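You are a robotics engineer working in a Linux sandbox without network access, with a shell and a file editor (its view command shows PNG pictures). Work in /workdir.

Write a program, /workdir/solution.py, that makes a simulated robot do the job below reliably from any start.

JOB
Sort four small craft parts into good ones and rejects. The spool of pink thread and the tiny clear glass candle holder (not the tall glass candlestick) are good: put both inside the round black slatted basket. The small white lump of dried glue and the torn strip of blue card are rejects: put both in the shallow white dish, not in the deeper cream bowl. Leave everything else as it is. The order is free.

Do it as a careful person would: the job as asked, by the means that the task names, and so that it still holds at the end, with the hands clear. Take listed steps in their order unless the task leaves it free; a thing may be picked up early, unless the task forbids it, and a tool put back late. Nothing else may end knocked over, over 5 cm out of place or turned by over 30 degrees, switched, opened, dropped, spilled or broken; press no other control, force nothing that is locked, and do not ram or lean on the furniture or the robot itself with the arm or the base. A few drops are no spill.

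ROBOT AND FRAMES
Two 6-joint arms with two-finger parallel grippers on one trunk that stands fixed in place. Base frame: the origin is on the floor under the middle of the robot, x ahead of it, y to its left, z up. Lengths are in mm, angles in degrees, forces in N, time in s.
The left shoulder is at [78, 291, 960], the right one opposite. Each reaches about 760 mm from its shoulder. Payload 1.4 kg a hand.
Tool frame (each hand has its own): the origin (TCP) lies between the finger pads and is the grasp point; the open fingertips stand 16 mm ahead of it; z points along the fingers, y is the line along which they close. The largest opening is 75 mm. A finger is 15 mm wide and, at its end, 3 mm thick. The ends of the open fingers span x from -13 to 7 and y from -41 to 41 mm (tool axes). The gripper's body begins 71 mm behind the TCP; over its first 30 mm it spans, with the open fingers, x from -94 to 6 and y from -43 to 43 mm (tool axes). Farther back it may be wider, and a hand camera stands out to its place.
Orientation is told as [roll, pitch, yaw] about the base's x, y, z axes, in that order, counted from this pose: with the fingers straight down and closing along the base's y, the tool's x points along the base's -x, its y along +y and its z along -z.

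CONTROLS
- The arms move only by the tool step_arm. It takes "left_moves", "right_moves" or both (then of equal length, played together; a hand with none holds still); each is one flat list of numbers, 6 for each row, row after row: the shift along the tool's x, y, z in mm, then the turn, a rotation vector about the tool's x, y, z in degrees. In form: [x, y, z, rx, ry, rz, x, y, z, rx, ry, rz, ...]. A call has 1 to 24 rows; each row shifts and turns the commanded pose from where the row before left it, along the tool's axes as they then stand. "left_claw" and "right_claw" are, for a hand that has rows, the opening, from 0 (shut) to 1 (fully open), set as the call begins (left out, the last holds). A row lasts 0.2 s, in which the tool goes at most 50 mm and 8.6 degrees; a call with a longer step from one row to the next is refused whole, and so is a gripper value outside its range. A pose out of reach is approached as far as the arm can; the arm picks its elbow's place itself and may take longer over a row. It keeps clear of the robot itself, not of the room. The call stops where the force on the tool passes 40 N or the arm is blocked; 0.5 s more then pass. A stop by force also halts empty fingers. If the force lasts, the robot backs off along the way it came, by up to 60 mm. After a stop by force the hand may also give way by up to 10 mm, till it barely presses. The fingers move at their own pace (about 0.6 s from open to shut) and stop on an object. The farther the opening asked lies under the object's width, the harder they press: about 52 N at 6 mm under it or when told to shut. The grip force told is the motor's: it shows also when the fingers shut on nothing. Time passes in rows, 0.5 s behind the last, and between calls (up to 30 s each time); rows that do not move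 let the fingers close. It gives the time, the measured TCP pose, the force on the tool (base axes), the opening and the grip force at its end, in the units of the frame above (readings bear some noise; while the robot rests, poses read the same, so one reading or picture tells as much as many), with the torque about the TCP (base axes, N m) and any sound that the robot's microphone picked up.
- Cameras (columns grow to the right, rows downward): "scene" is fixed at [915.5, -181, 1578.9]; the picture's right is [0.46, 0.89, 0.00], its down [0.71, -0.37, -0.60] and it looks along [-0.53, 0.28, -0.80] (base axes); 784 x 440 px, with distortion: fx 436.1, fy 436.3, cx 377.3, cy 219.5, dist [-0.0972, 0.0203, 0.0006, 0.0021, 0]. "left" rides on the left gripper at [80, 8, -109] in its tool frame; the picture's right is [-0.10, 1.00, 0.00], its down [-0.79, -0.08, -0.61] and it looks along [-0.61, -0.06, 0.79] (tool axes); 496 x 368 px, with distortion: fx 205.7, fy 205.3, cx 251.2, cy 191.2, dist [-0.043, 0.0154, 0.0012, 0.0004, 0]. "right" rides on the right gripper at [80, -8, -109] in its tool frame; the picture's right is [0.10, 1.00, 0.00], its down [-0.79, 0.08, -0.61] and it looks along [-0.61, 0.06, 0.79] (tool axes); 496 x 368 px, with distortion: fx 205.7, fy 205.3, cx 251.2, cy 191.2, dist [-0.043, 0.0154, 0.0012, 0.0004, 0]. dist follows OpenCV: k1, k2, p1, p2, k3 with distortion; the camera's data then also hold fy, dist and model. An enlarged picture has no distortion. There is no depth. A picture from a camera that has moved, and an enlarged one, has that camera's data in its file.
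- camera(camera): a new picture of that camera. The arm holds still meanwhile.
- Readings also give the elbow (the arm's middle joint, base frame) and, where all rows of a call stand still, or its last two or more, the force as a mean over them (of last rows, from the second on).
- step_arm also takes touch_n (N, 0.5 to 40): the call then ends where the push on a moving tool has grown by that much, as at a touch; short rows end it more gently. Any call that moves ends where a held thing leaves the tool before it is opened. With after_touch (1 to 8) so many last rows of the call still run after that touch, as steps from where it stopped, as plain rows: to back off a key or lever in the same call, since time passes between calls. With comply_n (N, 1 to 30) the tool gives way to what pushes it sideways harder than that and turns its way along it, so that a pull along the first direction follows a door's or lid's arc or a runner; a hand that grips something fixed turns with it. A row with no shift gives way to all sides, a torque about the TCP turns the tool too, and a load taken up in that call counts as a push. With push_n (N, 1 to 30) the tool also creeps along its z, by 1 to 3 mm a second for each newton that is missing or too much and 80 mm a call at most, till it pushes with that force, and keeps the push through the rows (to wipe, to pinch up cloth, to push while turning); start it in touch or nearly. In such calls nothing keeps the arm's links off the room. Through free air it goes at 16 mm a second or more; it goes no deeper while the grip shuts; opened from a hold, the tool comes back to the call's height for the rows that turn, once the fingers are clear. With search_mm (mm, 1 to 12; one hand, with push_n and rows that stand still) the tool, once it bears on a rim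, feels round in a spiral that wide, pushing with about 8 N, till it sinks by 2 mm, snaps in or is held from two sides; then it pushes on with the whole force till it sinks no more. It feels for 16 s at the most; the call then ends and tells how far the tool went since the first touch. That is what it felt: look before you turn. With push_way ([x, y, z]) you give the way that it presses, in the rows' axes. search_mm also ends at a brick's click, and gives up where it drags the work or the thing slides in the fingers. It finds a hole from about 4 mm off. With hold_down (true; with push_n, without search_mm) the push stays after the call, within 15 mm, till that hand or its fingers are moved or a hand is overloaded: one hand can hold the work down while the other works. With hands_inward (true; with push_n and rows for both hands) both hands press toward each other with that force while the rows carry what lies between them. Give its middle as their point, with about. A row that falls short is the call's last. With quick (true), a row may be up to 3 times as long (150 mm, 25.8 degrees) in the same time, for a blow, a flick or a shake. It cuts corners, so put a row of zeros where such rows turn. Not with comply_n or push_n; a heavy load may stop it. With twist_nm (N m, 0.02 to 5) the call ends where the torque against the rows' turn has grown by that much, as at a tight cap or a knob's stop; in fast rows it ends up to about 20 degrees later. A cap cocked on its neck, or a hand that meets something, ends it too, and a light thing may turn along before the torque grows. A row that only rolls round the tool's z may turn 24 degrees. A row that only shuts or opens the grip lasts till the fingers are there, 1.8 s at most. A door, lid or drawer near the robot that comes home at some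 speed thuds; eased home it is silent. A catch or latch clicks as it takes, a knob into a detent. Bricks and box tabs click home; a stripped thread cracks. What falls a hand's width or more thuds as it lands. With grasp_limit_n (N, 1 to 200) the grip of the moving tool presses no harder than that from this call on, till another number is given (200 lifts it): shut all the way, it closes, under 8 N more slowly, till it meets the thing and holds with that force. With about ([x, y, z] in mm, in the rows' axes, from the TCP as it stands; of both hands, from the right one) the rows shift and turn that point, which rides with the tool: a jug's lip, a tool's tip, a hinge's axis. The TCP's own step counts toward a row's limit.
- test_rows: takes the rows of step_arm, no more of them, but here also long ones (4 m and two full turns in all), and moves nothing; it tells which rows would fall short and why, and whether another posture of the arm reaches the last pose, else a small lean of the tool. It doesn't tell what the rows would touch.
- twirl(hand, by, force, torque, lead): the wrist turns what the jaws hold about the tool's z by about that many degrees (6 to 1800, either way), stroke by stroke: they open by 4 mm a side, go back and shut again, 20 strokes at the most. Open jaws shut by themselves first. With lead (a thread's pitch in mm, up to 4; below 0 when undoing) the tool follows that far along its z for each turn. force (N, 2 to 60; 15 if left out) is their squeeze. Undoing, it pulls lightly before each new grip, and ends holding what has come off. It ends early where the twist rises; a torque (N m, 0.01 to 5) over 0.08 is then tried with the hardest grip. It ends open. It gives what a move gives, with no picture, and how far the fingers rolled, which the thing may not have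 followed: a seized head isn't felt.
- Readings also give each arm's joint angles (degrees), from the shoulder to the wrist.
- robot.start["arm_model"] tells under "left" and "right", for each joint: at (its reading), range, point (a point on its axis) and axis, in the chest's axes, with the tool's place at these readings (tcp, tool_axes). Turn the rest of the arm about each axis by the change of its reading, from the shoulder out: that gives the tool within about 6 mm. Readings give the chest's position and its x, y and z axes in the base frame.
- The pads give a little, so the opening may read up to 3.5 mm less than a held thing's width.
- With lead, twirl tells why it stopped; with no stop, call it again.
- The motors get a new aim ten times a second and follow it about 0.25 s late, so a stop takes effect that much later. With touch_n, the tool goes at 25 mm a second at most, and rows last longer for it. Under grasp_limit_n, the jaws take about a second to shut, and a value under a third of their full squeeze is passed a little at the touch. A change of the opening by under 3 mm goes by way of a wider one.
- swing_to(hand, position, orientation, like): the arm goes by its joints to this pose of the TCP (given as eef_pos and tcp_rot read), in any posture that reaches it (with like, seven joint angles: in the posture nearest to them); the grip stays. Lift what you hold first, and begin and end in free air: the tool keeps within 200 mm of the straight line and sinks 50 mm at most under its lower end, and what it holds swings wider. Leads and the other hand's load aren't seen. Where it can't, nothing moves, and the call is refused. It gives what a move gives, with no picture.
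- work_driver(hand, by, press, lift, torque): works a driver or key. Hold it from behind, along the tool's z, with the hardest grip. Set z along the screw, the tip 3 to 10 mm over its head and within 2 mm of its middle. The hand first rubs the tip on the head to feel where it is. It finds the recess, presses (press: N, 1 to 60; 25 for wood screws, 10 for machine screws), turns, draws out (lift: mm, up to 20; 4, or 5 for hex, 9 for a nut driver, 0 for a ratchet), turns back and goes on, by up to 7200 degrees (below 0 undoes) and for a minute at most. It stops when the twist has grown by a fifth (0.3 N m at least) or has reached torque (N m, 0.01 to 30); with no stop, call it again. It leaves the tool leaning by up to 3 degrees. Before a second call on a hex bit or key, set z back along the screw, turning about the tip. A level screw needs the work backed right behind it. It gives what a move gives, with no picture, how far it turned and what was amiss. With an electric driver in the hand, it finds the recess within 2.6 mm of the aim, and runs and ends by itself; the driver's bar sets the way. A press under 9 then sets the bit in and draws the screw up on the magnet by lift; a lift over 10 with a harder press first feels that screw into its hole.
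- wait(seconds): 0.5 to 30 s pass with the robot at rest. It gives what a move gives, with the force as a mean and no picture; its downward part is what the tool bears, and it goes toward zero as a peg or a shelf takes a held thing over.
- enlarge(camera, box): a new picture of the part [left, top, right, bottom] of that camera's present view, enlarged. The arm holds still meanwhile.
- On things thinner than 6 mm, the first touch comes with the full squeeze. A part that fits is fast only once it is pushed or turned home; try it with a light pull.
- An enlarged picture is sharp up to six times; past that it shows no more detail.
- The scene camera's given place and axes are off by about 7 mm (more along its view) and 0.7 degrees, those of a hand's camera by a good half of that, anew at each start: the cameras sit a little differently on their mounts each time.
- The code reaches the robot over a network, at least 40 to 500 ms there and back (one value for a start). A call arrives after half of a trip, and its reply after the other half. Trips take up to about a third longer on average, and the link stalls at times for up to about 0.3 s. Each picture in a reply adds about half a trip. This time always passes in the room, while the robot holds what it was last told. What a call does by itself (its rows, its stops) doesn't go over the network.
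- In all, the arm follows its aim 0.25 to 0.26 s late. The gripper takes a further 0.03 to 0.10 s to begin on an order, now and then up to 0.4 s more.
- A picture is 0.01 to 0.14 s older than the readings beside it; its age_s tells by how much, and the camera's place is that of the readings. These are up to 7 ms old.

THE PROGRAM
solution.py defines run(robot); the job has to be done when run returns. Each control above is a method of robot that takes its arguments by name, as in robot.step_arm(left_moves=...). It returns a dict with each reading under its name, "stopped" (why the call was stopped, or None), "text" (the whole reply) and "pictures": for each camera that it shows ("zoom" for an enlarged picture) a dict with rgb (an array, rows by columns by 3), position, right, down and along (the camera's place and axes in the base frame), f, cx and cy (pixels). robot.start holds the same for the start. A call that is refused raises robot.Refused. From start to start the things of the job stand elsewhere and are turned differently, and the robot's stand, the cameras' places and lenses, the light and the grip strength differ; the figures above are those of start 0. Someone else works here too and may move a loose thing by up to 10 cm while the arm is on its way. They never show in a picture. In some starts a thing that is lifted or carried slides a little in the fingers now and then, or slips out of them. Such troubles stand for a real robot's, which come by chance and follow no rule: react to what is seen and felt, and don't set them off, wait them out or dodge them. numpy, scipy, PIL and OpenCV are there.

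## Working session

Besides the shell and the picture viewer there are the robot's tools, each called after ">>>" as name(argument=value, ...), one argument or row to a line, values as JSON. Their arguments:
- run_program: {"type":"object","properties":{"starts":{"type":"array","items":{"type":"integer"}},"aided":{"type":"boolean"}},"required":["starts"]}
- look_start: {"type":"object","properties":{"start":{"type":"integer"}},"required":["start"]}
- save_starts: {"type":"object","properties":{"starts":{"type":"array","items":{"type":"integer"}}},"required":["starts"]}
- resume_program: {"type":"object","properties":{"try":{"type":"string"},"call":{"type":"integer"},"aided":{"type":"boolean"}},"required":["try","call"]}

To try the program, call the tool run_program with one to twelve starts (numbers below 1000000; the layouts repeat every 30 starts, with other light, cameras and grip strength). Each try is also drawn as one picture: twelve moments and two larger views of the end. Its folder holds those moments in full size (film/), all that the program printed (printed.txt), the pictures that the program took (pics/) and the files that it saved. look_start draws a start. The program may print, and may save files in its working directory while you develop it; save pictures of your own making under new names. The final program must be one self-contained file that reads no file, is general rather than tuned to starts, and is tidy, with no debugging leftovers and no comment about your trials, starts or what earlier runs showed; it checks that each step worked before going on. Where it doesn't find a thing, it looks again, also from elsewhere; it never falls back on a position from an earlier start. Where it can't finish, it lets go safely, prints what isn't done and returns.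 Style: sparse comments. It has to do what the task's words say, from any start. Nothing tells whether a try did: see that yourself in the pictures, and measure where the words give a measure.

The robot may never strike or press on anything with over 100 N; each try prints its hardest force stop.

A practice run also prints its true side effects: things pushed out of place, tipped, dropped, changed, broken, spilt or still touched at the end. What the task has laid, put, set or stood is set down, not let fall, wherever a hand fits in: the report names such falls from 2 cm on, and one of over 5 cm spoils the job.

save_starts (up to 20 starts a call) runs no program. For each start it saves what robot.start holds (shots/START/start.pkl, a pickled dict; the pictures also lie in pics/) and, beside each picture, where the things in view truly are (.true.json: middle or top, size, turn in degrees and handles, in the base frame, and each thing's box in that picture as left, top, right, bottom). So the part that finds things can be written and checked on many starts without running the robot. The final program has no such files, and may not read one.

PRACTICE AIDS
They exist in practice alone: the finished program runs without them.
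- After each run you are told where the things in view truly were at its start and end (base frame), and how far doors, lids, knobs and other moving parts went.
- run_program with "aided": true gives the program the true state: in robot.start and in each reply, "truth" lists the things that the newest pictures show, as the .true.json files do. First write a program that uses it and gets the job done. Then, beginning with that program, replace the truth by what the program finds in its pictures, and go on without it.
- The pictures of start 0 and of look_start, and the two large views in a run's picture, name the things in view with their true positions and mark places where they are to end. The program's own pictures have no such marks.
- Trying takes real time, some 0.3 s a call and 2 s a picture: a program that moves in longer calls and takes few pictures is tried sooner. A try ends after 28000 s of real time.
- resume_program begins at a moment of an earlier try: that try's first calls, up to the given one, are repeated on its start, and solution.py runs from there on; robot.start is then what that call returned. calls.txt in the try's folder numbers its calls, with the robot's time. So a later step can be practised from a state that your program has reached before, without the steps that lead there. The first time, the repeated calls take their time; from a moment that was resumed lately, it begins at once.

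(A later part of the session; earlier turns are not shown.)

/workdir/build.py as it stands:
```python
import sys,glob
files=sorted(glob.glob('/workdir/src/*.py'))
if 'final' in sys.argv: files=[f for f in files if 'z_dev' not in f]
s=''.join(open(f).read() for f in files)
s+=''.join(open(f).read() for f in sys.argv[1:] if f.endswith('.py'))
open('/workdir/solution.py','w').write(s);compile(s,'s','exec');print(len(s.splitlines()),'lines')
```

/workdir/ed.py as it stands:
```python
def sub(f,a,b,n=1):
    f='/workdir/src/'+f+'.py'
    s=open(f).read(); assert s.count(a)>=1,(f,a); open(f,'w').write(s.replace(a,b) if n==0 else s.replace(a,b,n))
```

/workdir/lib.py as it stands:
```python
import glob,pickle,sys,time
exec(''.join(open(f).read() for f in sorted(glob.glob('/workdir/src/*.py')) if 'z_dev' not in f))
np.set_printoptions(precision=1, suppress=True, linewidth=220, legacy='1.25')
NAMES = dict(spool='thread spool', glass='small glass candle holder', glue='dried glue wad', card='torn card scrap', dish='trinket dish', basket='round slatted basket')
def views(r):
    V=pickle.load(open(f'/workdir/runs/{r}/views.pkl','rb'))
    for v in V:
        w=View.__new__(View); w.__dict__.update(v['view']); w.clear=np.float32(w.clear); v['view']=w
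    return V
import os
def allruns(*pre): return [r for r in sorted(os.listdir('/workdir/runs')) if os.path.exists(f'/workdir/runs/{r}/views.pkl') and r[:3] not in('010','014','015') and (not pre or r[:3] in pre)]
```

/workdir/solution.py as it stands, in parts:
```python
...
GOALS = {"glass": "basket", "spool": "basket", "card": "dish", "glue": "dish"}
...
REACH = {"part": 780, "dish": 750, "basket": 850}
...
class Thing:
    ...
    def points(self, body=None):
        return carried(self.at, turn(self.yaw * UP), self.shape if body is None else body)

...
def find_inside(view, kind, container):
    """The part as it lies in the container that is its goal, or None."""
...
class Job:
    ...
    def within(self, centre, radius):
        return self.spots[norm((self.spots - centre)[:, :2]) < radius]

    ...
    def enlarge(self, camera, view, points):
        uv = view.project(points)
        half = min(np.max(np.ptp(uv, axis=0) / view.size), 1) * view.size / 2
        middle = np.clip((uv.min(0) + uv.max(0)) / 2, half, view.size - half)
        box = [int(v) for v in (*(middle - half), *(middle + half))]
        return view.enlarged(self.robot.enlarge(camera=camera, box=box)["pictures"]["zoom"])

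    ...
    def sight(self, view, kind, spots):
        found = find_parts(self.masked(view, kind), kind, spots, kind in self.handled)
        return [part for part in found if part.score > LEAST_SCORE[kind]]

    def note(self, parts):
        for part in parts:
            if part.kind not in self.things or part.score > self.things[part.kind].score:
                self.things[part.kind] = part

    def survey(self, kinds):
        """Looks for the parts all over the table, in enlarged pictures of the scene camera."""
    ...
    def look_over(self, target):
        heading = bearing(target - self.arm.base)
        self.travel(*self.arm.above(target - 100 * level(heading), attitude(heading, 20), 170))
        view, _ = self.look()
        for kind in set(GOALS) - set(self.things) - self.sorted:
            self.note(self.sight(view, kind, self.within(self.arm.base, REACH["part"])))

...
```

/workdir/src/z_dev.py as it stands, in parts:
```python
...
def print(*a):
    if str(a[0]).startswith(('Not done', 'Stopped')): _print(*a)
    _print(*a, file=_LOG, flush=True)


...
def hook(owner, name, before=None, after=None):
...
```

```bash
cd /workdir && cat src/e_plan.py src/z_dev.py brief.py show.py; ls runs
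```

```text
def cheapest(cost, penalty):
    """The candidate with the least sum of both; the dear penalty is worked out only as far as needed."""
    best, least = None, np.inf
    order = np.argsort(cost)
    for start in range(0, len(order), 200):
        batch = order[start:start + 200]
        if cost[batch[0]] >= least:
            break
        total = cost[batch] + penalty(batch)
        if total.min() < least:
            best, least = batch[total.argmin()], total.min()
    return best


def crowding(p, R, gap, obstacles, wanted):
    """Penalty for a hand that comes down to these poses with less room than wanted."""
    points = carried(p, R, hand_points(gap))
    room = np.min([clearance(points + lift * UP, obstacles) for lift in (0, 25)], axis=0)
    room = np.minimum(room, points[:, hand_points(gap)[:, 2] < -50, 2].min(1) - TABLE - 12)
    return np.where(room < 0.3 * wanted, np.inf, 25 * np.maximum(1 - room / wanted, 0) ** 2)


def plan_grasp(arm, part, obstacles, goal, failed, last):
    """Pose and opening with which to take the part, leaning as far as the reach to its goal calls for.

    It shuns the attitudes that have failed, and keeps to the last pose where it can.
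    """
    outward = bearing(part.at - arm.base)
    far = np.clip((norm((goal.at - arm.base)[:2]) - 590) / 90, 0, 1)
    gaps = OPENING[part.kind] - np.array([0, 10])
    height, ahead = (np.interp(far, [0, 1], v) for v in GRIP_AT["glue" if part.lying else part.kind])
    if goal.kind == "dish" or part.lying:
        freedom = 50 if part.kind == "glue" else 30
        off_middle = [0, 14] if part.kind == "card" else [0]
        skew, flip, tilt, lean, gap, short = grid(np.linspace(-1, 1, 11), [0, 180], np.arange(0, 51, 5),
                                                  np.arange(-30, 31, 5), gaps, off_middle)
        heading = part.yaw + flip + freedom * skew
        place = part.at - short[:, None] * level(part.yaw + flip)
        cost = 4 * np.abs(skew) + 11 * skew ** 2 + 0.3 * short
        cost += 0.9 * np.abs(lean) + 0.15 * np.abs(tilt - 12 - 13 * far)
    else:
        swing, tilt, lean, gap, extra = grid(np.arange(-100, 101, 10), np.arange(0, 61, 5), np.arange(-20, 21, 10),
                                             gaps, [0, 5])
        heading, place, ahead = outward + swing, part.at, ahead + extra[:, None]
        cost = 0.6 * np.abs(lean) + 0.25 * np.abs(tilt - 22 - 23 * far) + 2 * extra
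    cost += 0.04 * np.abs(wrap(heading - outward)) + 0.4 * (gaps[0] - gap)
    R = attitude(heading, tilt, lean)
    if last is not None:
        cost += np.clip(norm(rotvec(R @ last[1].T)) - 3, 0, 10)
    cost += sum(5 * (norm(rotvec(R @ other.T)) < 14) for other in failed)
    p = place + height * UP - ahead * R[..., 2]
    x_up, y_up, z_up = R[:, 2].T
    lowest = p[:, 2] + 16 * z_up + np.minimum(7 * x_up, -5 * x_up) - (gap / 2 + 3) * np.abs(y_up)
    p[:, 2] += np.maximum(part.at[2] + 1 - lowest, 0)
    cost[~arm.reaches(p, R, slack=1)] = np.inf
    cost += 8 * ~arm.reaches(p, R, slack=5)

    def penalty(i):
        wide, slim = (crowding(p[i], R[i], g, obstacles, 11) for g in gaps)
        aligned = carried(part.at, turn(heading[i, None] * UP), part.shape)  # as the closing fingers turn it
        return np.where(gap[i] == gaps[0], wide, slim) + 2 * np.maximum(6 - clearance(aligned, obstacles), 0)

    best = cheapest(cost, penalty)
    return None if best is None else (p[best], R[best], gap[best])


def plan_release(arm, held, upright, gap, goal, obstacles, blocked, earlier=None):
    """The pose that sets the held points down in the container as low and as upright as the reach allows.

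    It shuns the blocked spots. Also gives the search's parameters; handed in as `earlier`, they are only refined.
    """
    outward = bearing(goal.at - arm.base)
    facing = bearing(upright[:, 1]) - 90
    rng = np.random.default_rng(0)
    middle, scales = ([-10, 0, 0, 5, 10], (1.0, 0.4, 0.15)) if earlier is None else (earlier, (0.12,))
    sorted_parts = [thing for thing in obstacles if thing is not goal and goal.holds(thing)]
    others = [thing for thing in obstacles if thing not in sorted_parts]
    fingers = np.vstack([finger_points(gap, -1), finger_points(gap, 1)])
    aside = 0 if sorted_parts else 12
    off_wall, apart = (9, 14) if goal.kind == "basket" else (6, 6)
    resting = goal.surface(goal.at) + (held @ upright[2]).mean() - (held @ upright[2]).min()
    plan = None
    for scale in scales:
        x = middle + scale * rng.normal(size=(6000, 5)) * [22, 22, 45, 14, 16]
        x[0], x[:, 4] = middle, np.maximum(x[:, 4], 0)
        out, left, swing, tilt, lift = x.T
        R = turn(tilt[:, None] * level(outward - 90)) @ turn((outward + swing - facing)[:, None] * UP) @ upright
        spot = goal.at + out[:, None] * level(outward) + left[:, None] * level(outward + 90)
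        p = spot - (R @ held.mean(0))
        points = carried(p, R, held)
        rise = (goal.surface(points) - points[..., 2]).max(1) + lift
        p, points = p + rise[:, None] * UP, points + rise[:, None, None] * UP
        fall = points[..., 2].mean(1) - resting
        sideways = np.abs(((spot - goal.at) * R[..., 1]).sum(1))
        cost = fall + 2 * np.maximum(fall - 35, 0) + 0.25 * np.abs(tilt) + 0.04 * np.abs(swing)
        cost += 0.8 * np.maximum(aside - sideways, 0) + 0.05 * np.hypot(out, left)
        cost += 0.4 * np.maximum(2 * aside - np.hypot(out, left), 0) * (goal.kind == "basket")
        cost += sum(0.7 * np.maximum(25 - norm((spot - other)[:, :2]), 0) for other in blocked)
        rim = WALLS[goal.kind][1][0] - norm((points - goal.at)[..., :2]).max(1)
        cost += 0.2 * np.maximum(14 - rim, 0) ** 2
        cost[~arm.reaches(p, R, slack=2) | (rim < 7)] = np.inf

        def penalty(i):
            inside = np.concatenate([points[i], carried(p[i], R[i], fingers)], axis=1)
            beside = np.clip(1 - clearance(inside, sorted_parts) / apart, 0, 2)
            return crowding(p[i], R[i], gap, others, off_wall) + 1.3 * apart * beside ** 2

        best = cheapest(cost, penalty)
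        if best is not None:
            middle, plan = x[best], (p[best], R[best], x[best])
    return plan


def route(arm, goal, body, obstacles, pace):
    """A path to the pose that keeps the given points of the hand over everything on the way."""
    path = [arm.commanded()] + arm.arc(arm.commanded(), goal, pace)
    points = carried(np.array([p for p, _ in path]), np.array([R for _, R in path]), body)
    lifts = np.maximum(TABLE + 60 - points[..., 2].min(1), 0)
    for _ in range(15):
        lifts += 8 * (clearance(points + lifts[:, None, None] * UP, obstacles) < 28)
    steps = np.arange(len(path))
    lifts = (lifts - 0.5 * pace * np.maximum(np.abs(steps[:, None] - steps) - 1, 0)).max(1)
    return [arm.above(p, R, lift) for (p, R), lift in zip(path, lifts)] + [goal]


import pickle, traceback, time as _time
np.set_printoptions(precision=1, suppress=True, linewidth=220, legacy='1.25')
NAMES = dict(spool='thread spool', glass='small glass candle holder', glue='dried glue wad', card='torn card scrap', dish='trinket dish', basket='round slatted basket')
TRUTH, VIEWS, JOB = {}, [], []
_print = print


def print(*a):
    if str(a[0]).startswith(('Not done', 'Stopped')): _print(*a)
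    _print(*a, file=_LOG, flush=True)


class Spy:
    def __init__(s, robot):
        s.r, s.start, s.Refused, s.n = robot, robot.start, robot.Refused, 0
        s.take(robot.start)

    def take(s, reply):
        for t in reply.get('truth', []):
            old = TRUTH.get(t['name'])
            held = JOB and JOB[0].load is not None and t['name'] == NAMES.get(JOB[0].kind)
            if old and 'centre' in t and norm(np.array(t['centre']) - old['centre']) > 4 and not held:
                print('  MOVED', t['name'], old['centre'], t['centre'], 'call', s.n)
            elif old and t['name'] in (NAMES['dish'], NAMES['basket'], 'ring light') and (t['centre'] != old['centre'] or t['tilt'] > 1):
                print('  NUDGE', t['name'], np.array(t['centre']) - old['centre'], 'yaw', t['yaw'] - old['yaw'], 'tilt', t['tilt'], 'call', s.n)
            TRUTH[t['name']] = t
        if reply.get('stopped'):
            print('  STOP call', s.n, reply['stopped'])
        if 'out of reach' in reply.get('text', ''):
            print('  SHORT call', s.n, [l for l in reply['text'].splitlines() if 'out of reach' in l][0][60:300], reply.get('right_joint angles'))
        return reply

    def __getattr__(s, name):
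        def call(**kw):
            s.n += 1
            return s.take(getattr(s.r, name)(**kw))
        return call


def offset():
    job = JOB[0]
    d = [(job.things[k].at - TRUTH[NAMES[k]]['centre']) * [1, 1, 0] for k in WALLS if k in job.things and NAMES[k] in TRUTH]
    return np.zeros(3) if not d else min(d, key=norm) if norm(d[0] - d[-1]) > 12 else np.mean(d, 0)


def show(part):
    if part is None: return 'none'
    t = TRUTH.get(NAMES[part.kind]); s = '%s %.2f at %s yaw %d%s' % (part.kind, part.score, part.at[:2].round(), part.yaw, ' lying' * part.lying)
    if t:
        s += ' err %s' % (part.at - t['centre'] - offset())[:2]
        if part.kind in ('card', 'glue'): s += ' eyaw %d' % wrap(part.yaw - t['yaw'] - 110 * (part.kind == 'glue'), 180)
    return s


def state(tag):
    job = JOB[0]; a = job.arm; q, Q = a.pose(); st = a.state; t = TRUTH.get(NAMES.get(job.kind))
    tips = carried(q, Q, np.vstack([finger_points(a.gap, 1), finger_points(a.gap, -1)]))[:, 2].min() - TABLE
    print('  %-7s #%d' % (tag, job.robot.n), 'tips %.1f' % tips, 'cmd', a.commanded()[0] - q, 'F', np.array(st['right_wrist_force']), 'gap', a.gap, st['right_grip_force'],
          *(('obj(tool)', (t['centre'] + offset() - q) @ Q, 'z', t['centre'][2], 'tilt', t['tilt']) if t else ()))


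def keep(tag, view, kind):
    job = JOB[0]
    if any(v['view']['rgb'] is view.rgb for v in VIEWS[-3:]): return
    d = dict(view.__dict__); d['clear'] = np.uint8(d['clear'])
    VIEWS.append(dict(view=d, tag=tag, truth=copy.deepcopy(TRUTH), offset=offset(), args=(kind,), kind=job.kind, held=job.load is not None, sorted=set(job.sorted),
                      things={k: (t.at.copy(), t.yaw, t.lying, t.score) for k, t in job.things.items()}, call=job.robot.n, pose=job.arm.pose(), gap=job.arm.gap))


def hook(owner, name, before=None, after=None):
    get, put = (owner.get, owner.__setitem__) if isinstance(owner, dict) else (lambda n: getattr(owner, n), lambda n, v: setattr(owner, n, v))
    f = get(name)
    def g(*a, **k):
        if before: before(*a, **k)
        r = f(*a, **k)
        if after: after(r, *a, **k)
        return r
    put(name, g)


def _pick(job, kind):
    job.kind = kind; print('PICK', kind, job.arm.state['time'], show(job.things[kind]))
def _plan(r, arm, part, *a):
    if r is None: print('! no grasp plan', show(part))
    else:
        q = arm.joints(*r[:2])[0]; print('  plan tilt %d yaw %d roll %d gap %d r %d' % (q[3], q[4], q[5], r[2], norm((part.at - arm.base)[:2])), 'skew %d' % wrap(bearing(r[1][:, 1]) - 90 - part.yaw, 180))
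def _spot(r, job, kind):
    print('  spot' if r else '! lost', show(job.things.get(kind)), '(close %s)' % LAST[0])
LAST = ['']
def _match(r, view, guess, *a):
    if view.f[0] > 300 and view.position[2] < 1200: LAST[0] = '%.2f' % r.score; keep('close', view, guess.kind)
def _look(r, job):
    keep('hand', r[0], None); print('  look #%d' % job.robot.n, r[1], 'twist', job.arm.twist, 'shift', job.arm.shift - offset(), 'mounts', len(job.mounts))
def _sight(r, job, view, kind, spots):
    keep('sight', view, kind)
    for p in r: print('  sight', show(p))
def _inside(r, view, kind, c):
    keep('inside', view, kind); print('  inside' if r else '! not inside', kind, show(r))
def _follow(r, job, view, *a, **k):
    if r and not k and job.robot.n > 1: print('! follow #%d' % job.robot.n, 'scene' if view.position[2] > 1200 else 'hand', [show(job.things[k]) for k in WALLS if k in job.things])

G = globals()
hook(Job, 'pick', _pick, lambda r, *a: state('picked' if r else '! failed'))
hook(G, 'plan_grasp', None, _plan)
hook(G, 'plan_release', None, lambda r, arm, held, up, gap, goal, *a: print('  fall %d' % (carried(r[0], r[1], held)[:, 2].mean() - goal.surface(goal.at) - (held @ up[2]).mean() + (held @ up[2]).min()), r[2]) if r else print('! no release plan'))
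hook(G, 'match_part', None, _match)
hook(G, 'find_inside', None, _inside)
hook(Job, 'spot', None, _spot)
hook(Job, 'look', None, _look)
hook(Job, 'sight', None, _sight)
hook(Job, 'follow', None, _follow)
hook(Job, 'survey', lambda job, kinds: print('SURVEY', list(kinds)))
hook(Job, 'look_over', lambda job, t: print('OVER', t))
hook(Job, 'put_back', lambda job: state('! putback'))
hook(Job, 'lower', None, lambda r, *a: state('lowered' if r else '! notlowered'))
hook(Arm, 'grip', lambda a, gap, *r, **k: gap == 0 and state('down'), lambda r, a, gap, *x, **k: gap == 0 and state('shut'))
hook(Arm, 'squeeze', None, lambda r, a, *g: r and state('! eased'))
hook(Arm, 'land', None, lambda r, a: (setattr(a, 'n0', getattr(a, 'n0', 0) + 1), state('landed')))
hook(Arm, 'steer', None, lambda r, a, p, R, **k: JOB[0].load is not None and print('    steer #%d' % a.robot.n, 'miss', a.pose()[0] - p, 'z %.0f' % (p[2] - TABLE), 'cmd', a.commanded()[0] - a.pose()[0], 'F', np.array(a.state['right_wrist_force']), 'room %.1f' % clearance(carried(*a.pose(), hand_points(a.gap)), [JOB[0].things[GOALS[JOB[0].kind]]])))
hook(Arm, 'descend', None, lambda r, a, p, R, h, *x: r or state('! heldup %s' % (h,)))
hook(Job, '__init__', None, lambda r, job, robot: (JOB.append(job), setattr(job, 'kind', None)))
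_run = run


def run(robot):
    global _LOG
    _LOG = open('dev.txt', 'w')
    try:
        _run(Spy(robot))
    except Exception:
        traceback.print_exc(file=__import__('sys').stdout); print(traceback.format_exc())
    pickle.dump(VIEWS, open('views.pkl', 'wb'))
    print('end cpu %d' % _time.process_time())
import sys,re,glob,os
runs=[]
for a in sys.argv[1:]: runs+=sorted(glob.glob(f'/workdir/runs/{a}*'),key=lambda s:int(s.split('start')[-1]))
for r in runs:
    out=[]
    for l in open(f'{r}/dev.txt'):
        l=l.strip()
        if l.startswith('PICK'): out.append('\n   '+l.split()[1].upper())
        elif l.startswith('SURVEY') and out: out.append('survey')
        elif l.startswith('OVER') and out: out.append('over')
        elif 'MOVED' in l:
            n=[float(x) for x in re.findall(r'-?\d+\.\d+',l)];w=l.split('[')[0].split()
            out.append('mv:%s(%d,%d,%d)#%s'%({'holder':'glass','scrap':'card'}.get(w[-1],w[-1]),n[3]-n[0],n[4]-n[1],n[5]-n[2],l.split()[-1]))
        elif 'NUDGE' in l: out.append('nudge#'+l.split()[-1])
        elif l.startswith('landed'): out.append('L'+l.split()[3])
        elif 'STOP' in l: out.append('STOP#'+l.split()[2]+('left' if 'left the' in l else l[14:90]))
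        elif 'SHORT' in l: out.append('SHORT#'+l.split()[2])
        elif l.startswith('fall'): out.append('f'+l.split()[1])
        elif l.startswith('spot'): out.append('s'+l.split()[2]+('' if 'err' not in l else '(%d,%d)'%tuple(float(x) for x in l.split('err [')[1].split(']')[0].split())))
        elif l.startswith('picked'): out.append('g'+l.split('gap ')[1].split()[0])
        elif l.startswith('! notl'): out.append('!notlowered')
        elif l.startswith(('! held','! fail','! putb','! eased')): out.append('!'+l.split()[1]+'#'+l.split('#')[1].split()[0]+' gap'+l.split('gap ')[1].split()[0])
        elif l.startswith(('!','Traceback','Not done','Stopped')): out.append(l[:150])
    print(os.path.basename(r),' '.join(out))
from lib import *
r=sys.argv[1]; calls=[int(a) for a in sys.argv[2:]]
ims=[]
for v in views(r):
    if v['call'] in calls:
        w=v['view']; im=w.rgb.copy()
        im[w.clear==0]=im[w.clear==0]*0.6+np.array([0,0,40])
        for k,(at,yaw,ly,sc) in v['things'].items():
            t=Thing(k,at,yaw,ly,at[2]-TABLE); P,_=w.outline(t.points(),6)
            for u in w.project(P) if len(P) else []: cv2.circle(im,tuple(int(x) for x in u),1,(0,255,0),-1)
        for k,n in NAMES.items():
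            if n in v['truth']:
                u=w.project(np.array(v['truth'][n]['centre'])+v['offset']); cv2.drawMarker(im,tuple(int(x) for x in u),(255,255,0),cv2.MARKER_CROSS,8)
        s=440/im.shape[0]; im=cv2.resize(im,None,fx=s,fy=s); im=np.pad(im,((0,0),(0,784-im.shape[1]),(0,0)))[:440]
        cv2.putText(im,'%d %s'%(v['call'],v['tag']),(5,18),0,0.6,(255,255,0),1); ims.append(im)
while len(ims)%2: ims.append(0*ims[0])
cv2.imwrite('o.png',np.vstack([np.hstack(ims[i:i+2]) for i in range(0,len(ims),2)])[...,::-1])
003_start0
004_start0
005_start4
006_start4
007_start1
007_start3
007_start6
008_start0
008_start4
009_start0
009_start4
010_start19
011_start2
011_start22
011_start5
011_start9
012_start10
012_start15
012_start16
012_start24
012_start27
012_start29
012_start3
012_start8
013_start0
013_start24
013_start3
013_start8
014_start0
015_start0
016_start0
016_start9
017_start15
017_start19
017_start24
017_start27
017_start3
017_start5
018_start0
018_start15
018_start19
018_start24
018_start27
019_start0
019_start24
019_start27
022_start11
022_start15
022_start16
022_start2
022_start22
022_start29
023_start2
023_start201
023_start204
023_start207
023_start218
023_start223
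023_start228
023_start235
024_start204
024_start223
024_start228
024_start241
024_start246
024_start250
024_start254
024_start265
025_start235
026_start204
027_start250
028_start300
028_start303
028_start304
028_start305
028_start307
028_start309
028_start312
028_start317
028_start319
028_start320
028_start323
028_start326
```

```bash
cd /workdir && cat > /tmp/e1.py <<'EOF'
import sys; sys.path.insert(0,'/workdir')
from ed import sub
sub('f_job','''            self.note(self.sight(view, kind, self.within(self.arm.base, REACH["part"])))

    def search(''','''            self.note(self.sight(view, kind, self.within(self.arm.base, REACH["part"])))
        return view

    def search(''')
sub('f_job','''    def sort(self, kind):
        """Brings one part to its goal. One that was let go in there and shows nowhere else counts as hidden in it."""
        for _ in range(3):
            if not self.search(kind):
                if kind in self.released:
                    self.things[kind] = self.released[kind]
                return kind in self.released
''','''    def peer(self, kind):
        """Looks into the goal from close by for a part that is nowhere on the table; true if it is there."""
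        view = self.look_over(self.things[GOALS[kind]].at)
        goal = self.things[GOALS[kind]]
        part = find_inside(self.enlarge("right", view, goal.points()), kind, goal)
        if part is None and kind in self.released:
            print(f"The {kind} was let go in the {goal.kind}, but no camera shows it there.")
            part = self.released[kind]
        if part:
            self.things[kind] = part
        return part is not None

    def sort(self, kind):
        """Brings one part to its goal; true once it is there."""
        for _ in range(3):
            if not self.search(kind):
                return kind in self.handled and self.peer(kind)
''')
sub('f_job','''        if doubtful:
            self.things = {kind: thing for kind, thing in self.things.items() if kind not in doubtful}
            self.survey(doubtful)
            self.sorted -= doubtful & set(self.things)
''','''        if doubtful:
            earlier = {kind: self.things.pop(kind) for kind in doubtful}
            self.survey(doubtful)
            self.sorted -= doubtful & set(self.things)
            self.things = earlier | self.things
''')
sub('z_dev',"""startswith(('Not done', 'Stopped'))""","""startswith(('Not done', 'Stopped', 'The '))""")
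sub('z_dev',"""hook(Job, 'put_back',""","""hook(Job, 'peer', None, lambda r, job, kind: print('! peer', kind, r))
hook(Job, 'put_back',""")
EOF
python3 /tmp/e1.py && python3 build.py && grep -n "things.pop\|del self.things" solution.py
```

```text
1368 lines
1013:        old = self.things.pop(kind)
1094:                self.load = (self.things.pop(kind).points() - p) @ R
1192:            self.things.pop(kind, None)
1201:            earlier = {kind: self.things.pop(kind) for kind in doubtful}
```

>>> run_program(
  starts=[305,323,328,311,324,329,301,302,306,308,310,313],
  aided=true,
)

```text
start 305: the program ran to its end; ended at 352 s after 153 calls; force stops 0; side effects: none; picture: runs/029_start305/film.png
truly, at the start (base frame, mm): thread spool middle [400.0, -74.0, 771.0], turned -156.0 degrees; round slatted basket middle [653.0, -133.0, 788.0], turned 54.0 degrees; small glass candle holder middle [533.0, 24.0, 764.0], turned 17.0 degrees; dried glue wad middle [282.0, -15.0, 756.0], turned -125.0 degrees; trinket dish middle [395.0, 101.0, 762.0], turned 149.0 degrees; torn card scrap middle [467.0, -153.0, 759.0], turned -171.0 degrees; ring light middle [514.0, 251.0, 955.0], turned -45.0 degrees; ring light key middle [493.0, 238.0, 772.0], slid to -0.0 (shut 0.0, open 2.0); eraser middle [553.0, -231.0, 756.0], turned -45.0 degrees
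truly, at the end (base frame, mm): thread spool middle [632.0, -148.0, 775.0], turned -158.0 degrees; round slatted basket middle [653.0, -133.0, 788.0], turned 54.0 degrees; small glass candle holder middle [669.0, -116.0, 768.0], turned 1.0 degrees; dried glue wad middle [385.0, 112.0, 764.0], turned 143.0 degrees; trinket dish middle [395.0, 101.0, 762.0], turned 149.0 degrees; torn card scrap middle [402.0, 96.0, 770.0], turned -131.0 degrees; glued vase middle [254.0, 578.0, 802.0], turned -45.0 degrees; glue dish middle [140.0, 684.0, 763.0], turned -26.0 degrees; shallow plastic tub middle [273.0, 598.0, 777.0], turned -28.0 degrees; silver glitter jar lid middle [133.0, 799.0, 866.0], turned -45.0 degrees; silver glitter jar middle [133.0, 799.0, 811.0], turned -45.0 degrees; flat glue brush middle [-14.0, 774.0, 756.0], turned -53.0 degrees; glue bottle lid middle [60.0, 858.0, 861.0], turned 105.0 degrees; tall glass candlestick middle [225.0, 825.0, 852.0], turned -35.0 degrees; glue bottle middle [60.0, 858.0, 807.0], turned 105.0 degrees
truly, parts that move: ring light key slides from 0 (shut) to 2 (open) mm: -0 at the start, -0 to -0 on the way, -0 at the end

start 323: the program ran to its end; ended at 246 s after 157 calls; force stops 0; side effects: none; picture: runs/029_start323/film.png
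truly, at the start (base frame, mm): thread spool middle [618.0, -113.0, 771.0], turned 47.0 degrees; round slatted basket middle [730.0, -69.0, 788.0], turned -45.0 degrees; small glass candle holder middle [601.0, -31.0, 764.0], turned -23.0 degrees; dried glue wad middle [350.0, 32.0, 756.0], turned 104.0 degrees; trinket dish middle [582.0, 80.0, 762.0], turned -45.0 degrees; torn card scrap middle [488.0, -92.0, 759.0], turned 104.0 degrees; ring light middle [585.0, 251.0, 955.0], turned -45.0 degrees; ring light key middle [563.0, 239.0, 772.0], slid to -0.0 (shut 0.0, open 2.0); eraser middle [624.0, -231.0, 756.0], turned -45.0 degrees
truly, at the end (base frame, mm): thread spool middle [702.0, -81.0, 775.0], turned 50.0 degrees; round slatted basket middle [728.0, -71.0, 788.0], turned -44.0 degrees; small glass candle holder middle [746.0, -59.0, 768.0], turned -42.0 degrees; dried glue wad middle [573.0, 71.0, 766.0], turned 128.0 degrees; trinket dish middle [585.0, 79.0, 762.0], turned -47.0 degrees; torn card scrap middle [601.0, 71.0, 774.0], turned 44.0 degrees; glued vase middle [325.0, 578.0, 802.0], turned -45.0 degrees; glue dish middle [211.0, 684.0, 763.0], turned -26.0 degrees; shallow plastic tub middle [344.0, 598.0, 777.0], turned -28.0 degrees; silver glitter jar lid middle [203.0, 799.0, 866.0], turned -45.0 degrees; flat glue brush middle [57.0, 774.0, 756.0], turned -53.0 degrees; silver glitter jar middle [203.0, 799.0, 811.0], turned -45.0 degrees; glue bottle lid middle [130.0, 858.0, 861.0], turned 105.0 degrees; plastic offcut middle [129.0, 815.0, 751.0], turned -38.0 degrees; glue bottle middle [130.0, 858.0, 807.0], turned 105.0 degrees; tall glass candlestick middle [296.0, 825.0, 852.0], turned -35.0 degrees
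truly, parts that move: ring light key slides from 0 (shut) to 2 (open) mm: -0 at the start, -0 to -0 on the way, -0 at the end

start 328: the program ran to its end; ended at 299 s after 164 calls; force stops 0; side effects: thread spool was let fall 4 cm into its place; small glass candle holder was let fall 3 cm into its place; picture: runs/029_start328/film.png
truly, at the start (base frame, mm): thread spool middle [574.0, -119.0, 771.0], turned 121.0 degrees; round slatted basket middle [765.0, -33.0, 788.0], turned -45.0 degrees; small glass candle holder middle [649.0, -120.0, 764.0], turned -139.0 degrees; dried glue wad middle [505.0, -78.0, 756.0], turned -38.0 degrees; trinket dish middle [632.0, 88.0, 762.0], turned 35.0 degrees; torn card scrap middle [527.0, 28.0, 759.0], turned 42.0 degrees; ring light middle [620.0, 286.0, 955.0], turned -45.0 degrees
truly, at the end (base frame, mm): thread spool middle [780.0, -69.0, 768.0], turned -175.0 degrees; round slatted basket middle [791.0, -101.0, 788.0], turned -45.0 degrees; small glass candle holder middle [799.0, -114.0, 768.0], turned -127.0 degrees; dried glue wad middle [619.0, 97.0, 764.0], turned -65.0 degrees; trinket dish middle [634.0, 87.0, 762.0], turned 35.0 degrees; torn card scrap middle [640.0, 83.0, 771.0], turned 36.0 degrees; glue dish middle [246.0, 719.0, 763.0], turned -26.0 degrees; glued vase middle [361.0, 613.0, 802.0], turned -45.0 degrees; flat glue brush middle [93.0, 810.0, 756.0], turned -53.0 degrees; silver glitter jar lid middle [239.0, 834.0, 866.0], turned -45.0 degrees; shallow plastic tub middle [379.0, 633.0, 777.0], turned -28.0 degrees; silver glitter jar middle [239.0, 834.0, 811.0], turned -45.0 degrees; glue bottle lid middle [166.0, 894.0, 861.0], turned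 105.0 degrees; plastic offcut middle [164.0, 851.0, 751.0], turned -38.0 degrees
truly, parts that move: ring light key slides from 0 (shut) to 2 (open) mm: -0 at the start, -0 to -0 on the way, -0 at the end

start 311: the program ran to its end; ended at 309 s after 177 calls; force stops 0; side effects: thread spool was let fall 4 cm into its place; small glass candle holder was let fall 4 cm into its place; picture: runs/029_start311/film.png
truly, at the start (base frame, mm): thread spool middle [622.0, 39.0, 771.0], turned 33.0 degrees; round slatted basket middle [765.0, -33.0, 788.0], turned -45.0 degrees; small glass candle holder middle [624.0, -75.0, 764.0], turned -144.0 degrees; dried glue wad middle [435.0, 13.0, 756.0], turned 150.0 degrees; trinket dish middle [509.0, 113.0, 762.0], turned 11.0 degrees; torn card scrap middle [574.0, -141.0, 759.0], turned 24.0 degrees; ring light middle [620.0, 286.0, 955.0], turned -45.0 degrees
truly, at the end (base frame, mm): thread spool middle [780.0, -51.0, 768.0], turned 96.0 degrees; round slatted basket middle [765.0, -33.0, 788.0], turned -45.0 degrees; small glass candle holder middle [761.0, -19.0, 768.0], turned -152.0 degrees; dried glue wad middle [509.0, 95.0, 768.0], turned 111.0 degrees; trinket dish middle [509.0, 113.0, 762.0], turned 11.0 degrees; torn card scrap middle [509.0, 114.0, 769.0], turned 37.0 degrees; glue dish middle [246.0, 719.0, 763.0], turned -26.0 degrees; glued vase middle [361.0, 613.0, 802.0], turned -45.0 degrees; flat glue brush middle [93.0, 810.0, 756.0], turned -53.0 degrees; silver glitter jar lid middle [239.0, 834.0, 866.0], turned -45.0 degrees; shallow plastic tub middle [379.0, 633.0, 777.0], turned -28.0 degrees; silver glitter jar middle [239.0, 834.0, 811.0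], turned -45.0 degrees; glue bottle lid middle [166.0, 894.0, 861.0], turned 105.0 degrees; plastic offcut middle [164.0, 851.0, 751.0], turned -38.0 degrees
truly, parts that move: ring light key slides from 0 (shut) to 2 (open) mm: -0 at the start, -0 to -0 on the way, -0 at the end

start 324: the program ran to its end; ended at 256 s after 145 calls; force stops 0; side effects: small glass candle holder was let fall 4 cm into its place; picture: runs/029_start324/film.png
truly, at the start (base frame, mm): thread spool middle [682.0, 11.0, 771.0], turned -100.0 degrees; round slatted basket middle [793.0, -120.0, 788.0], turned 146.0 degrees; small glass candle holder middle [453.0, 50.0, 764.0], turned -142.0 degrees; dried glue wad middle [428.0, 150.0, 756.0], turned -149.0 degrees; trinket dish middle [617.0, 115.0, 762.0], turned -45.0 degrees; torn card scrap middle [595.0, -64.0, 759.0], turned 15.0 degrees; ring light middle [620.0, 286.0, 955.0], turned -45.0 degrees
truly, at the end (base frame, mm): thread spool middle [768.0, -140.0, 775.0], turned -133.0 degrees; round slatted basket middle [793.0, -120.0, 788.0], turned 146.0 degrees; small glass candle holder middle [788.0, -108.0, 768.0], turned -176.0 degrees; dried glue wad middle [606.0, 99.0, 769.0], turned -97.0 degrees; trinket dish middle [617.0, 115.0, 762.0], turned -45.0 degrees; torn card scrap middle [616.0, 119.0, 769.0], turned 25.0 degrees; glue dish middle [246.0, 719.0, 763.0], turned -26.0 degrees; glued vase middle [361.0, 613.0, 802.0], turned -45.0 degrees; flat glue brush middle [93.0, 810.0, 756.0], turned -53.0 degrees; silver glitter jar lid middle [239.0, 834.0, 866.0], turned -45.0 degrees; shallow plastic tub middle [379.0, 633.0, 777.0], turned -28.0 degrees; silver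 glitter jar middle [239.0, 834.0, 811.0], turned -45.0 degrees; glue bottle lid middle [166.0, 894.0, 861.0], turned 105.0 degrees; plastic offcut middle [164.0, 851.0, 751.0], turned -38.0 degrees
truly, parts that move: ring light key slides from 0 (shut) to 2 (open) mm: -0 at the start, -0 to -0 on the way, -0 at the end

start 329: the program ran to its end; ended at 264 s after 151 calls; force stops 0; side effects: small glass candle holder was let fall 4 cm into its place; picture: runs/029_start329/film.png
truly, at the start (base frame, mm): thread spool middle [621.0, -82.0, 771.0], turned -31.0 degrees; round slatted basket middle [803.0, -115.0, 788.0], turned -164.0 degrees; small glass candle holder middle [485.0, 115.0, 764.0], turned -129.0 degrees; dried glue wad middle [363.0, 153.0, 756.0], turned 24.0 degrees; trinket dish middle [597.0, 36.0, 762.0], turned -121.0 degrees; torn card scrap middle [534.0, -57.0, 759.0], turned 149.0 degrees; ring light middle [585.0, 321.0, 955.0], turned -45.0 degrees; eraser middle [624.0, -161.0, 756.0], turned -45.0 degrees; ring light key middle [563.0, 309.0, 772.0], slid to -0.0 (shut 0.0, open 2.0)
truly, at the end (base frame, mm): thread spool middle [778.0, -139.0, 768.0], turned -46.0 degrees; round slatted basket middle [802.0, -116.0, 788.0], turned -164.0 degrees; small glass candle holder middle [804.0, -103.0, 768.0], turned -159.0 degrees; dried glue wad middle [589.0, 23.0, 770.0], turned -72.0 degrees; trinket dish middle [596.0, 36.0, 762.0], turned -120.0 degrees; torn card scrap middle [600.0, 38.0, 770.0], turned 128.0 degrees; glued vase middle [325.0, 648.0, 802.0], turned -45.0 degrees; glue dish middle [211.0, 755.0, 763.0], turned -26.0 degrees; shallow plastic tub middle [344.0, 668.0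, 777.0], turned -28.0 degrees; flat glue brush middle [57.0, 845.0, 756.0], turned -53.0 degrees; silver glitter jar lid middle [203.0, 870.0, 866.0], turned -45.0 degrees; silver glitter jar middle [203.0, 870.0, 811.0], turned -45.0 degrees
truly, parts that move: ring light key slides from 0 (shut) to 2 (open) mm: -0 at the start, -0 to -0 on the way, -0 at the end

start 301: the program ran to its end; ended at 262 s after 153 calls; force stops 0; side effects: none; picture: runs/029_start301/film.png
truly, at the start (base frame, mm): thread spool middle [526.0, -233.0, 771.0], turned 47.0 degrees; round slatted basket middle [695.0, -104.0, 788.0], turned -45.0 degrees; small glass candle holder middle [445.0, -55.0, 764.0], turned -125.0 degrees; dried glue wad middle [429.0, -118.0, 756.0], turned -54.0 degrees; trinket dish middle [567.0, 14.0, 762.0], turned 65.0 degrees; torn card scrap middle [478.0, -165.0, 759.0], turned -8.0 degrees; ring light middle [549.0, 215.0, 955.0], turned -45.0 degrees; glued vase middle [290.0, 542.0, 802.0], turned -45.0 degrees; ring light key middle [528.0, 203.0, 772.0], slid to -0.0 (shut 0.0, open 2.0); shallow plastic tub middle [309.0, 562.0, 777.0], turned -28.0 degrees; brush water cup middle [631.0, 295.0, 793.0], turned -45.0 degrees; slim vase middle [693.0, 375.0, 835.0], turned -45.0 degrees; glue dish middle [176.0, 648.0, 763.0], turned -26.0 degrees
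truly, at the end (base frame, mm): thread spool middle [667.0, -114.0, 775.0], turned 59.0 degrees; round slatted basket middle [695.0, -104.0, 788.0], turned -45.0 degrees; small glass candle holder middle [709.0, -91.0, 768.0], turned -133.0 degrees; dried glue wad middle [552.0, 4.0, 764.0], turned -82.0 degrees; trinket dish middle [567.0, 14.0, 762.0], turned 65.0 degrees; torn card scrap middle [575.0, 19.0, 770.0], turned -58.0 degrees; glue dish middle [176.0, 648.0, 763.0], turned -26.0 degrees; silver glitter jar lid middle [168.0, 764.0, 866.0], turned -45.0 degrees; glued vase middle [290.0, 542.0, 802.0], turned -45.0 degrees; flat glue brush middle [22.0, 739.0, 756.0], turned -53.0 degrees; silver glitter jar middle [168.0, 764.0, 811.0], turned -45.0 degrees; shallow plastic tub middle [309.0, 562.0, 777.0], turned -28.0 degrees; glue bottle lid middle [95.0, 823.0, 861.0], turned 105.0 degrees; glue bottle middle [95.0, 823.0, 807.0], turned 105.0 degrees; tall glass candlestick middle [260.0, 790.0, 852.0], turned -35.0 degrees
truly, parts that move: ring light key slides from 0 (shut) to 2 (open) mm: -0 at the start, -0 to -0 on the way, -0 at the end

start 302: the program ran to its end; ended at 284 s after 168 calls; force stops 0; side effects: none; picture: runs/029_start302/film.png
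truly, at the start (base frame, mm): thread spool middle [620.0, 25.0, 771.0], turned -1.0 degrees; round slatted basket middle [737.0, -133.0, 788.0], turned -36.0 degrees; small glass candle holder middle [562.0, -70.0, 764.0], turned 128.0 degrees; dried glue wad middle [374.0, 104.0, 756.0], turned 69.0 degrees; trinket dish middle [512.0, 53.0, 762.0], turned -44.0 degrees; torn card scrap middle [440.0, -98.0, 759.0], turned -23.0 degrees; ring light middle [585.0, 251.0, 955.0], turned -45.0 degrees; ring light key middle [563.0, 239.0, 772.0], slid to -0.0 (shut 0.0, open 2.0); eraser middle [624.0, -231.0, 756.0], turned -45.0 degrees
truly, at the end (base frame, mm): thread spool middle [746.0, -132.0, 779.0], turned -20.0 degrees; round slatted basket middle [737.0, -133.0, 788.0], turned -36.0 degrees; small glass candle holder middle [775.0, -131.0, 768.0], turned 168.0 degrees; dried glue wad middle [496.0, 52.0, 767.0], turned 145.0 degrees; trinket dish middle [512.0, 53.0, 762.0], turned -44.0 degrees; torn card scrap middle [515.0, 54.0, 762.0], turned 120.0 degrees; glue dish middle [211.0, 684.0, 763.0], turned -26.0 degrees; glued vase middle [325.0, 578.0, 802.0], turned -45.0 degrees; silver glitter jar lid middle [203.0, 799.0, 866.0], turned -45.0 degrees; flat glue brush middle [57.0, 774.0, 756.0], turned -53.0 degrees; shallow plastic tub middle [344.0, 598.0, 777.0], turned -28.0 degrees; silver glitter jar middle [203.0, 799.0, 811.0], turned -45.0 degrees; glue bottle lid middle [130.0, 858.0, 861.0], turned 105.0 degrees; glue bottle middle [130.0, 858.0, 807.0], turned 105.0 degrees; tall glass candlestick middle [296.0, 825.0, 852.0], turned -35.0 degrees
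truly, parts that move: ring light key slides from 0 (shut) to 2 (open) mm: -0 at the start, -0 to -0 on the way, -0 at the end

start 306: the program ran to its end; ended at 281 s after 153 calls; force stops 0; side effects: none; picture: runs/029_start306/film.png
truly, at the start (base frame, mm): thread spool middle [525.0, -106.0, 771.0], turned -164.0 degrees; round slatted basket middle [624.0, -33.0, 788.0], turned -45.0 degrees; small glass candle holder middle [446.0, -114.0, 764.0], turned -129.0 degrees; dried glue wad middle [279.0, 65.0, 756.0], turned -47.0 degrees; trinket dish middle [480.0, 66.0, 762.0], turned 129.0 degrees; torn card scrap middle [383.0, -44.0, 759.0], turned -26.0 degrees; ring light middle [479.0, 286.0, 955.0], turned -45.0 degrees; eraser middle [518.0, -196.0, 756.0], turned -45.0 degrees; ring light key middle [457.0, 274.0, 772.0], slid to -0.0 (shut 0.0, open 2.0); wide glue brush middle [589.0, 139.0, 756.0], turned -41.0 degrees
truly, at the end (base frame, mm): thread spool middle [608.0, -56.0, 775.0], turned -131.0 degrees; round slatted basket middle [624.0, -33.0, 788.0], turned -45.0 degrees; small glass candle holder middle [627.0, -13.0, 768.0], turned -123.0 degrees; dried glue wad middle [471.0, 78.0, 764.0], turned -151.0 degrees; trinket dish middle [480.0, 66.0, 762.0], turned 129.0 degrees; torn card scrap middle [491.0, 60.0, 772.0], turned 41.0 degrees; glued vase middle [219.0, 613.0, 802.0], turned -45.0 degrees; shallow plastic tub middle [238.0, 633.0, 777.0], turned -28.0 degrees; glue dish middle [105.0, 719.0, 763.0], turned -26.0 degrees; silver glitter jar lid middle [97.0, 834.0, 866.0], turned -45.0 degrees; silver glitter jar middle [97.0, 834.0, 811.0], turned -45.0 degrees; flat glue brush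 middle [-49.0, 810.0, 756.0], turned -53.0 degrees; glue bottle lid middle [24.0, 894.0, 861.0], turned 105.0 degrees; tall glass candlestick middle [190.0, 861.0, 852.0], turned -35.0 degrees; print key middle [295.0, 868.0, 1007.0], slid to -0.0 (shut 0.0, open 2.0); tripod clamp jaw middle [396.0, 794.0, 1029.0], slid to -0.3 (shut -2.0, open 20.0)
truly, parts that move: ring light key slides from 0 (shut) to 2 (open) mm: -0 at the start, -0 to -0 on the way, -0 at the end; tripod clamp jaw slides from -2 (shut) to 20 (open) mm: -0.3 at the start, -0.3 to -0.3 on the way, -0.3 at the end; print key slides from 0 (shut) to 2 (open) mm: -0 at the start, -0 to -0 on the way, -0 at the end

start 308: the program ran to its end; ended at 259 s after 165 calls; force stops 0; side effects: small glass candle holder was let fall 2 cm into its place; picture: runs/029_start308/film.png
truly, at the start (base frame, mm): thread spool middle [583.0, -173.0, 771.0], turned -31.0 degrees; round slatted basket middle [762.0, -179.0, 788.0], turned 132.0 degrees; small glass candle holder middle [438.0, -46.0, 764.0], turned 10.0 degrees; dried glue wad middle [319.0, 77.0, 756.0], turned -89.0 degrees; trinket dish middle [593.0, 58.0, 762.0], turned 112.0 degrees; torn card scrap middle [547.0, -101.0, 759.0], turned -137.0 degrees; ring light middle [585.0, 251.0, 955.0], turned -45.0 degrees
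truly, at the end (base frame, mm): thread spool middle [746.0, -181.0, 775.0], turned -37.0 degrees; round slatted basket middle [762.0, -179.0, 788.0], turned 132.0 degrees; small glass candle holder middle [799.0, -182.0, 768.0], turned -10.0 degrees; dried glue wad middle [576.0, 67.0, 764.0], turned -58.0 degrees; trinket dish middle [593.0, 58.0, 762.0], turned 112.0 degrees; torn card scrap middle [599.0, 55.0, 771.0], turned -137.0 degrees; glue dish middle [211.0, 684.0, 763.0], turned -26.0 degrees; glued vase middle [325.0, 578.0, 802.0], turned -45.0 degrees; silver glitter jar lid middle [203.0, 799.0, 866.0], turned -45.0 degrees; shallow plastic tub middle [344.0, 598.0, 777.0], turned -28.0 degrees; flat glue brush middle [57.0, 774.0, 756.0], turned -53.0 degrees; silver glitter jar middle [203.0, 799.0, 811.0], turned -45.0 degrees; glue bottle lid middle [130.0, 858.0, 861.0], turned 105.0 degrees; glue bottle middle [130.0, 858.0, 807.0], turned 105.0 degrees; tall glass candlestick middle [296.0, 825.0, 852.0], turned -35.0 degrees
truly, parts that move: ring light key slides from 0 (shut) to 2 (open) mm: -0 at the start, -0 to -0 on the way, -0 at the end
The glass was let go in the basket, but no camera shows it there.

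start 310: the program ran to its end; ended at 262 s after 157 calls; force stops 0; side effects: none; picture: runs/029_start310/film.png
truly, at the start (base frame, mm): thread spool middle [485.0, 18.0, 771.0], turned -154.0 degrees; round slatted basket middle [638.0, -23.0, 788.0], turned 44.0 degrees; small glass candle holder middle [447.0, 91.0, 764.0], turned 147.0 degrees; dried glue wad middle [325.0, 48.0, 756.0], turned 144.0 degrees; trinket dish middle [511.0, 150.0, 762.0], turned -45.0 degrees; torn card scrap middle [501.0, -74.0, 759.0], turned 156.0 degrees; ring light middle [514.0, 321.0, 955.0], turned -45.0 degrees; ring light key middle [493.0, 309.0, 772.0], slid to -0.0 (shut 0.0, open 2.0); eraser middle [553.0, -161.0, 756.0], turned -45.0 degrees; wide glue brush middle [624.0, 175.0, 756.0], turned -41.0 degrees
truly, at the end (base frame, mm): thread spool middle [625.0, -33.0, 775.0], turned -170.0 degrees; round slatted basket middle [637.0, -24.0, 788.0], turned 43.0 degrees; small glass candle holder middle [670.0, -19.0, 768.0], turned 147.0 degrees; dried glue wad middle [500.0, 162.0, 764.0], turned 114.0 degrees; trinket dish middle [511.0, 148.0, 762.0], turned -45.0 degrees; torn card scrap middle [516.0, 144.0, 769.0], turned -136.0 degrees; glued vase middle [255.0, 648.0, 802.0], turned -45.0 degrees; shallow plastic tub middle [274.0, 668.0, 777.0], turned -28.0 degrees; glue dish middle [141.0, 754.0, 763.0], turned -26.0 degrees; silver glitter jar lid middle [133.0, 870.0, 866.0], turned -45.0 degrees; flat glue brush middle [-13.0, 845.0, 756.0], turned -53.0 degrees; silver glitter jar middle [133.0, 870.0, 811.0], turned -45.0 degrees; glue bottle lid middle [60.0, 929.0, 861.0], turned 105.0 degrees
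truly, parts that move: ring light key slides from 0 (shut) to 2 (open) mm: -0 at the start, -0 to -0 on the way, -0 at the end

start 313: the program ran to its end; ended at 287 s after 154 calls; force stops 0; side effects: none; picture: runs/029_start313/film.png
truly, at the start (base frame, mm): thread spool middle [449.0, -153.0, 771.0], turned 107.0 degrees; round slatted basket middle [624.0, -33.0, 788.0], turned -45.0 degrees; small glass candle holder middle [359.0, 17.0, 764.0], turned 135.0 degrees; dried glue wad middle [309.0, 146.0, 756.0], turned -42.0 degrees; trinket dish middle [489.0, 99.0, 762.0], turned -127.0 degrees; torn card scrap middle [403.0, -75.0, 759.0], turned -124.0 degrees; ring light middle [479.0, 286.0, 955.0], turned -45.0 degrees; ring light key middle [457.0, 274.0, 772.0], slid to -0.0 (shut 0.0, open 2.0); wide glue brush middle [589.0, 139.0, 756.0], turned -41.0 degrees; brush water cup middle [561.0, 366.0, 793.0], turned -45.0 degrees; bead bowl middle [629.0, 262.0, 773.0], turned -45.0 degrees
truly, at the end (base frame, mm): thread spool middle [606.0, -41.0, 775.0], turned 109.0 degrees; round slatted basket middle [624.0, -33.0, 788.0], turned -45.0 degrees; small glass candle holder middle [653.0, -36.0, 768.0], turned 110.0 degrees; dried glue wad middle [501.0, 110.0, 766.0], turned -64.0 degrees; trinket dish middle [489.0, 99.0, 762.0], turned -127.0 degrees; torn card scrap middle [486.0, 94.0, 769.0], turned 144.0 degrees; glued vase middle [219.0, 613.0, 802.0], turned -45.0 degrees; shallow plastic tub middle [238.0, 633.0, 777.0], turned -28.0 degrees; glue dish middle [105.0, 719.0, 763.0], turned -26.0 degrees; flat glue brush middle [-49.0, 810.0, 756.0], turned -53.0 degrees; ring light middle [479.0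, 286.0, 955.0], turned -45.0 degrees
truly, parts that move: ring light key slides from 0 (shut) to 2 (open) mm: -0 at the start, -0 to -0 on the way, -0 at the end; tripod clamp jaw slides from -2 (shut) to 20 (open) mm: -0.3 at the start, -0.3 to -0.3 on the way, -0.3 at the end
```

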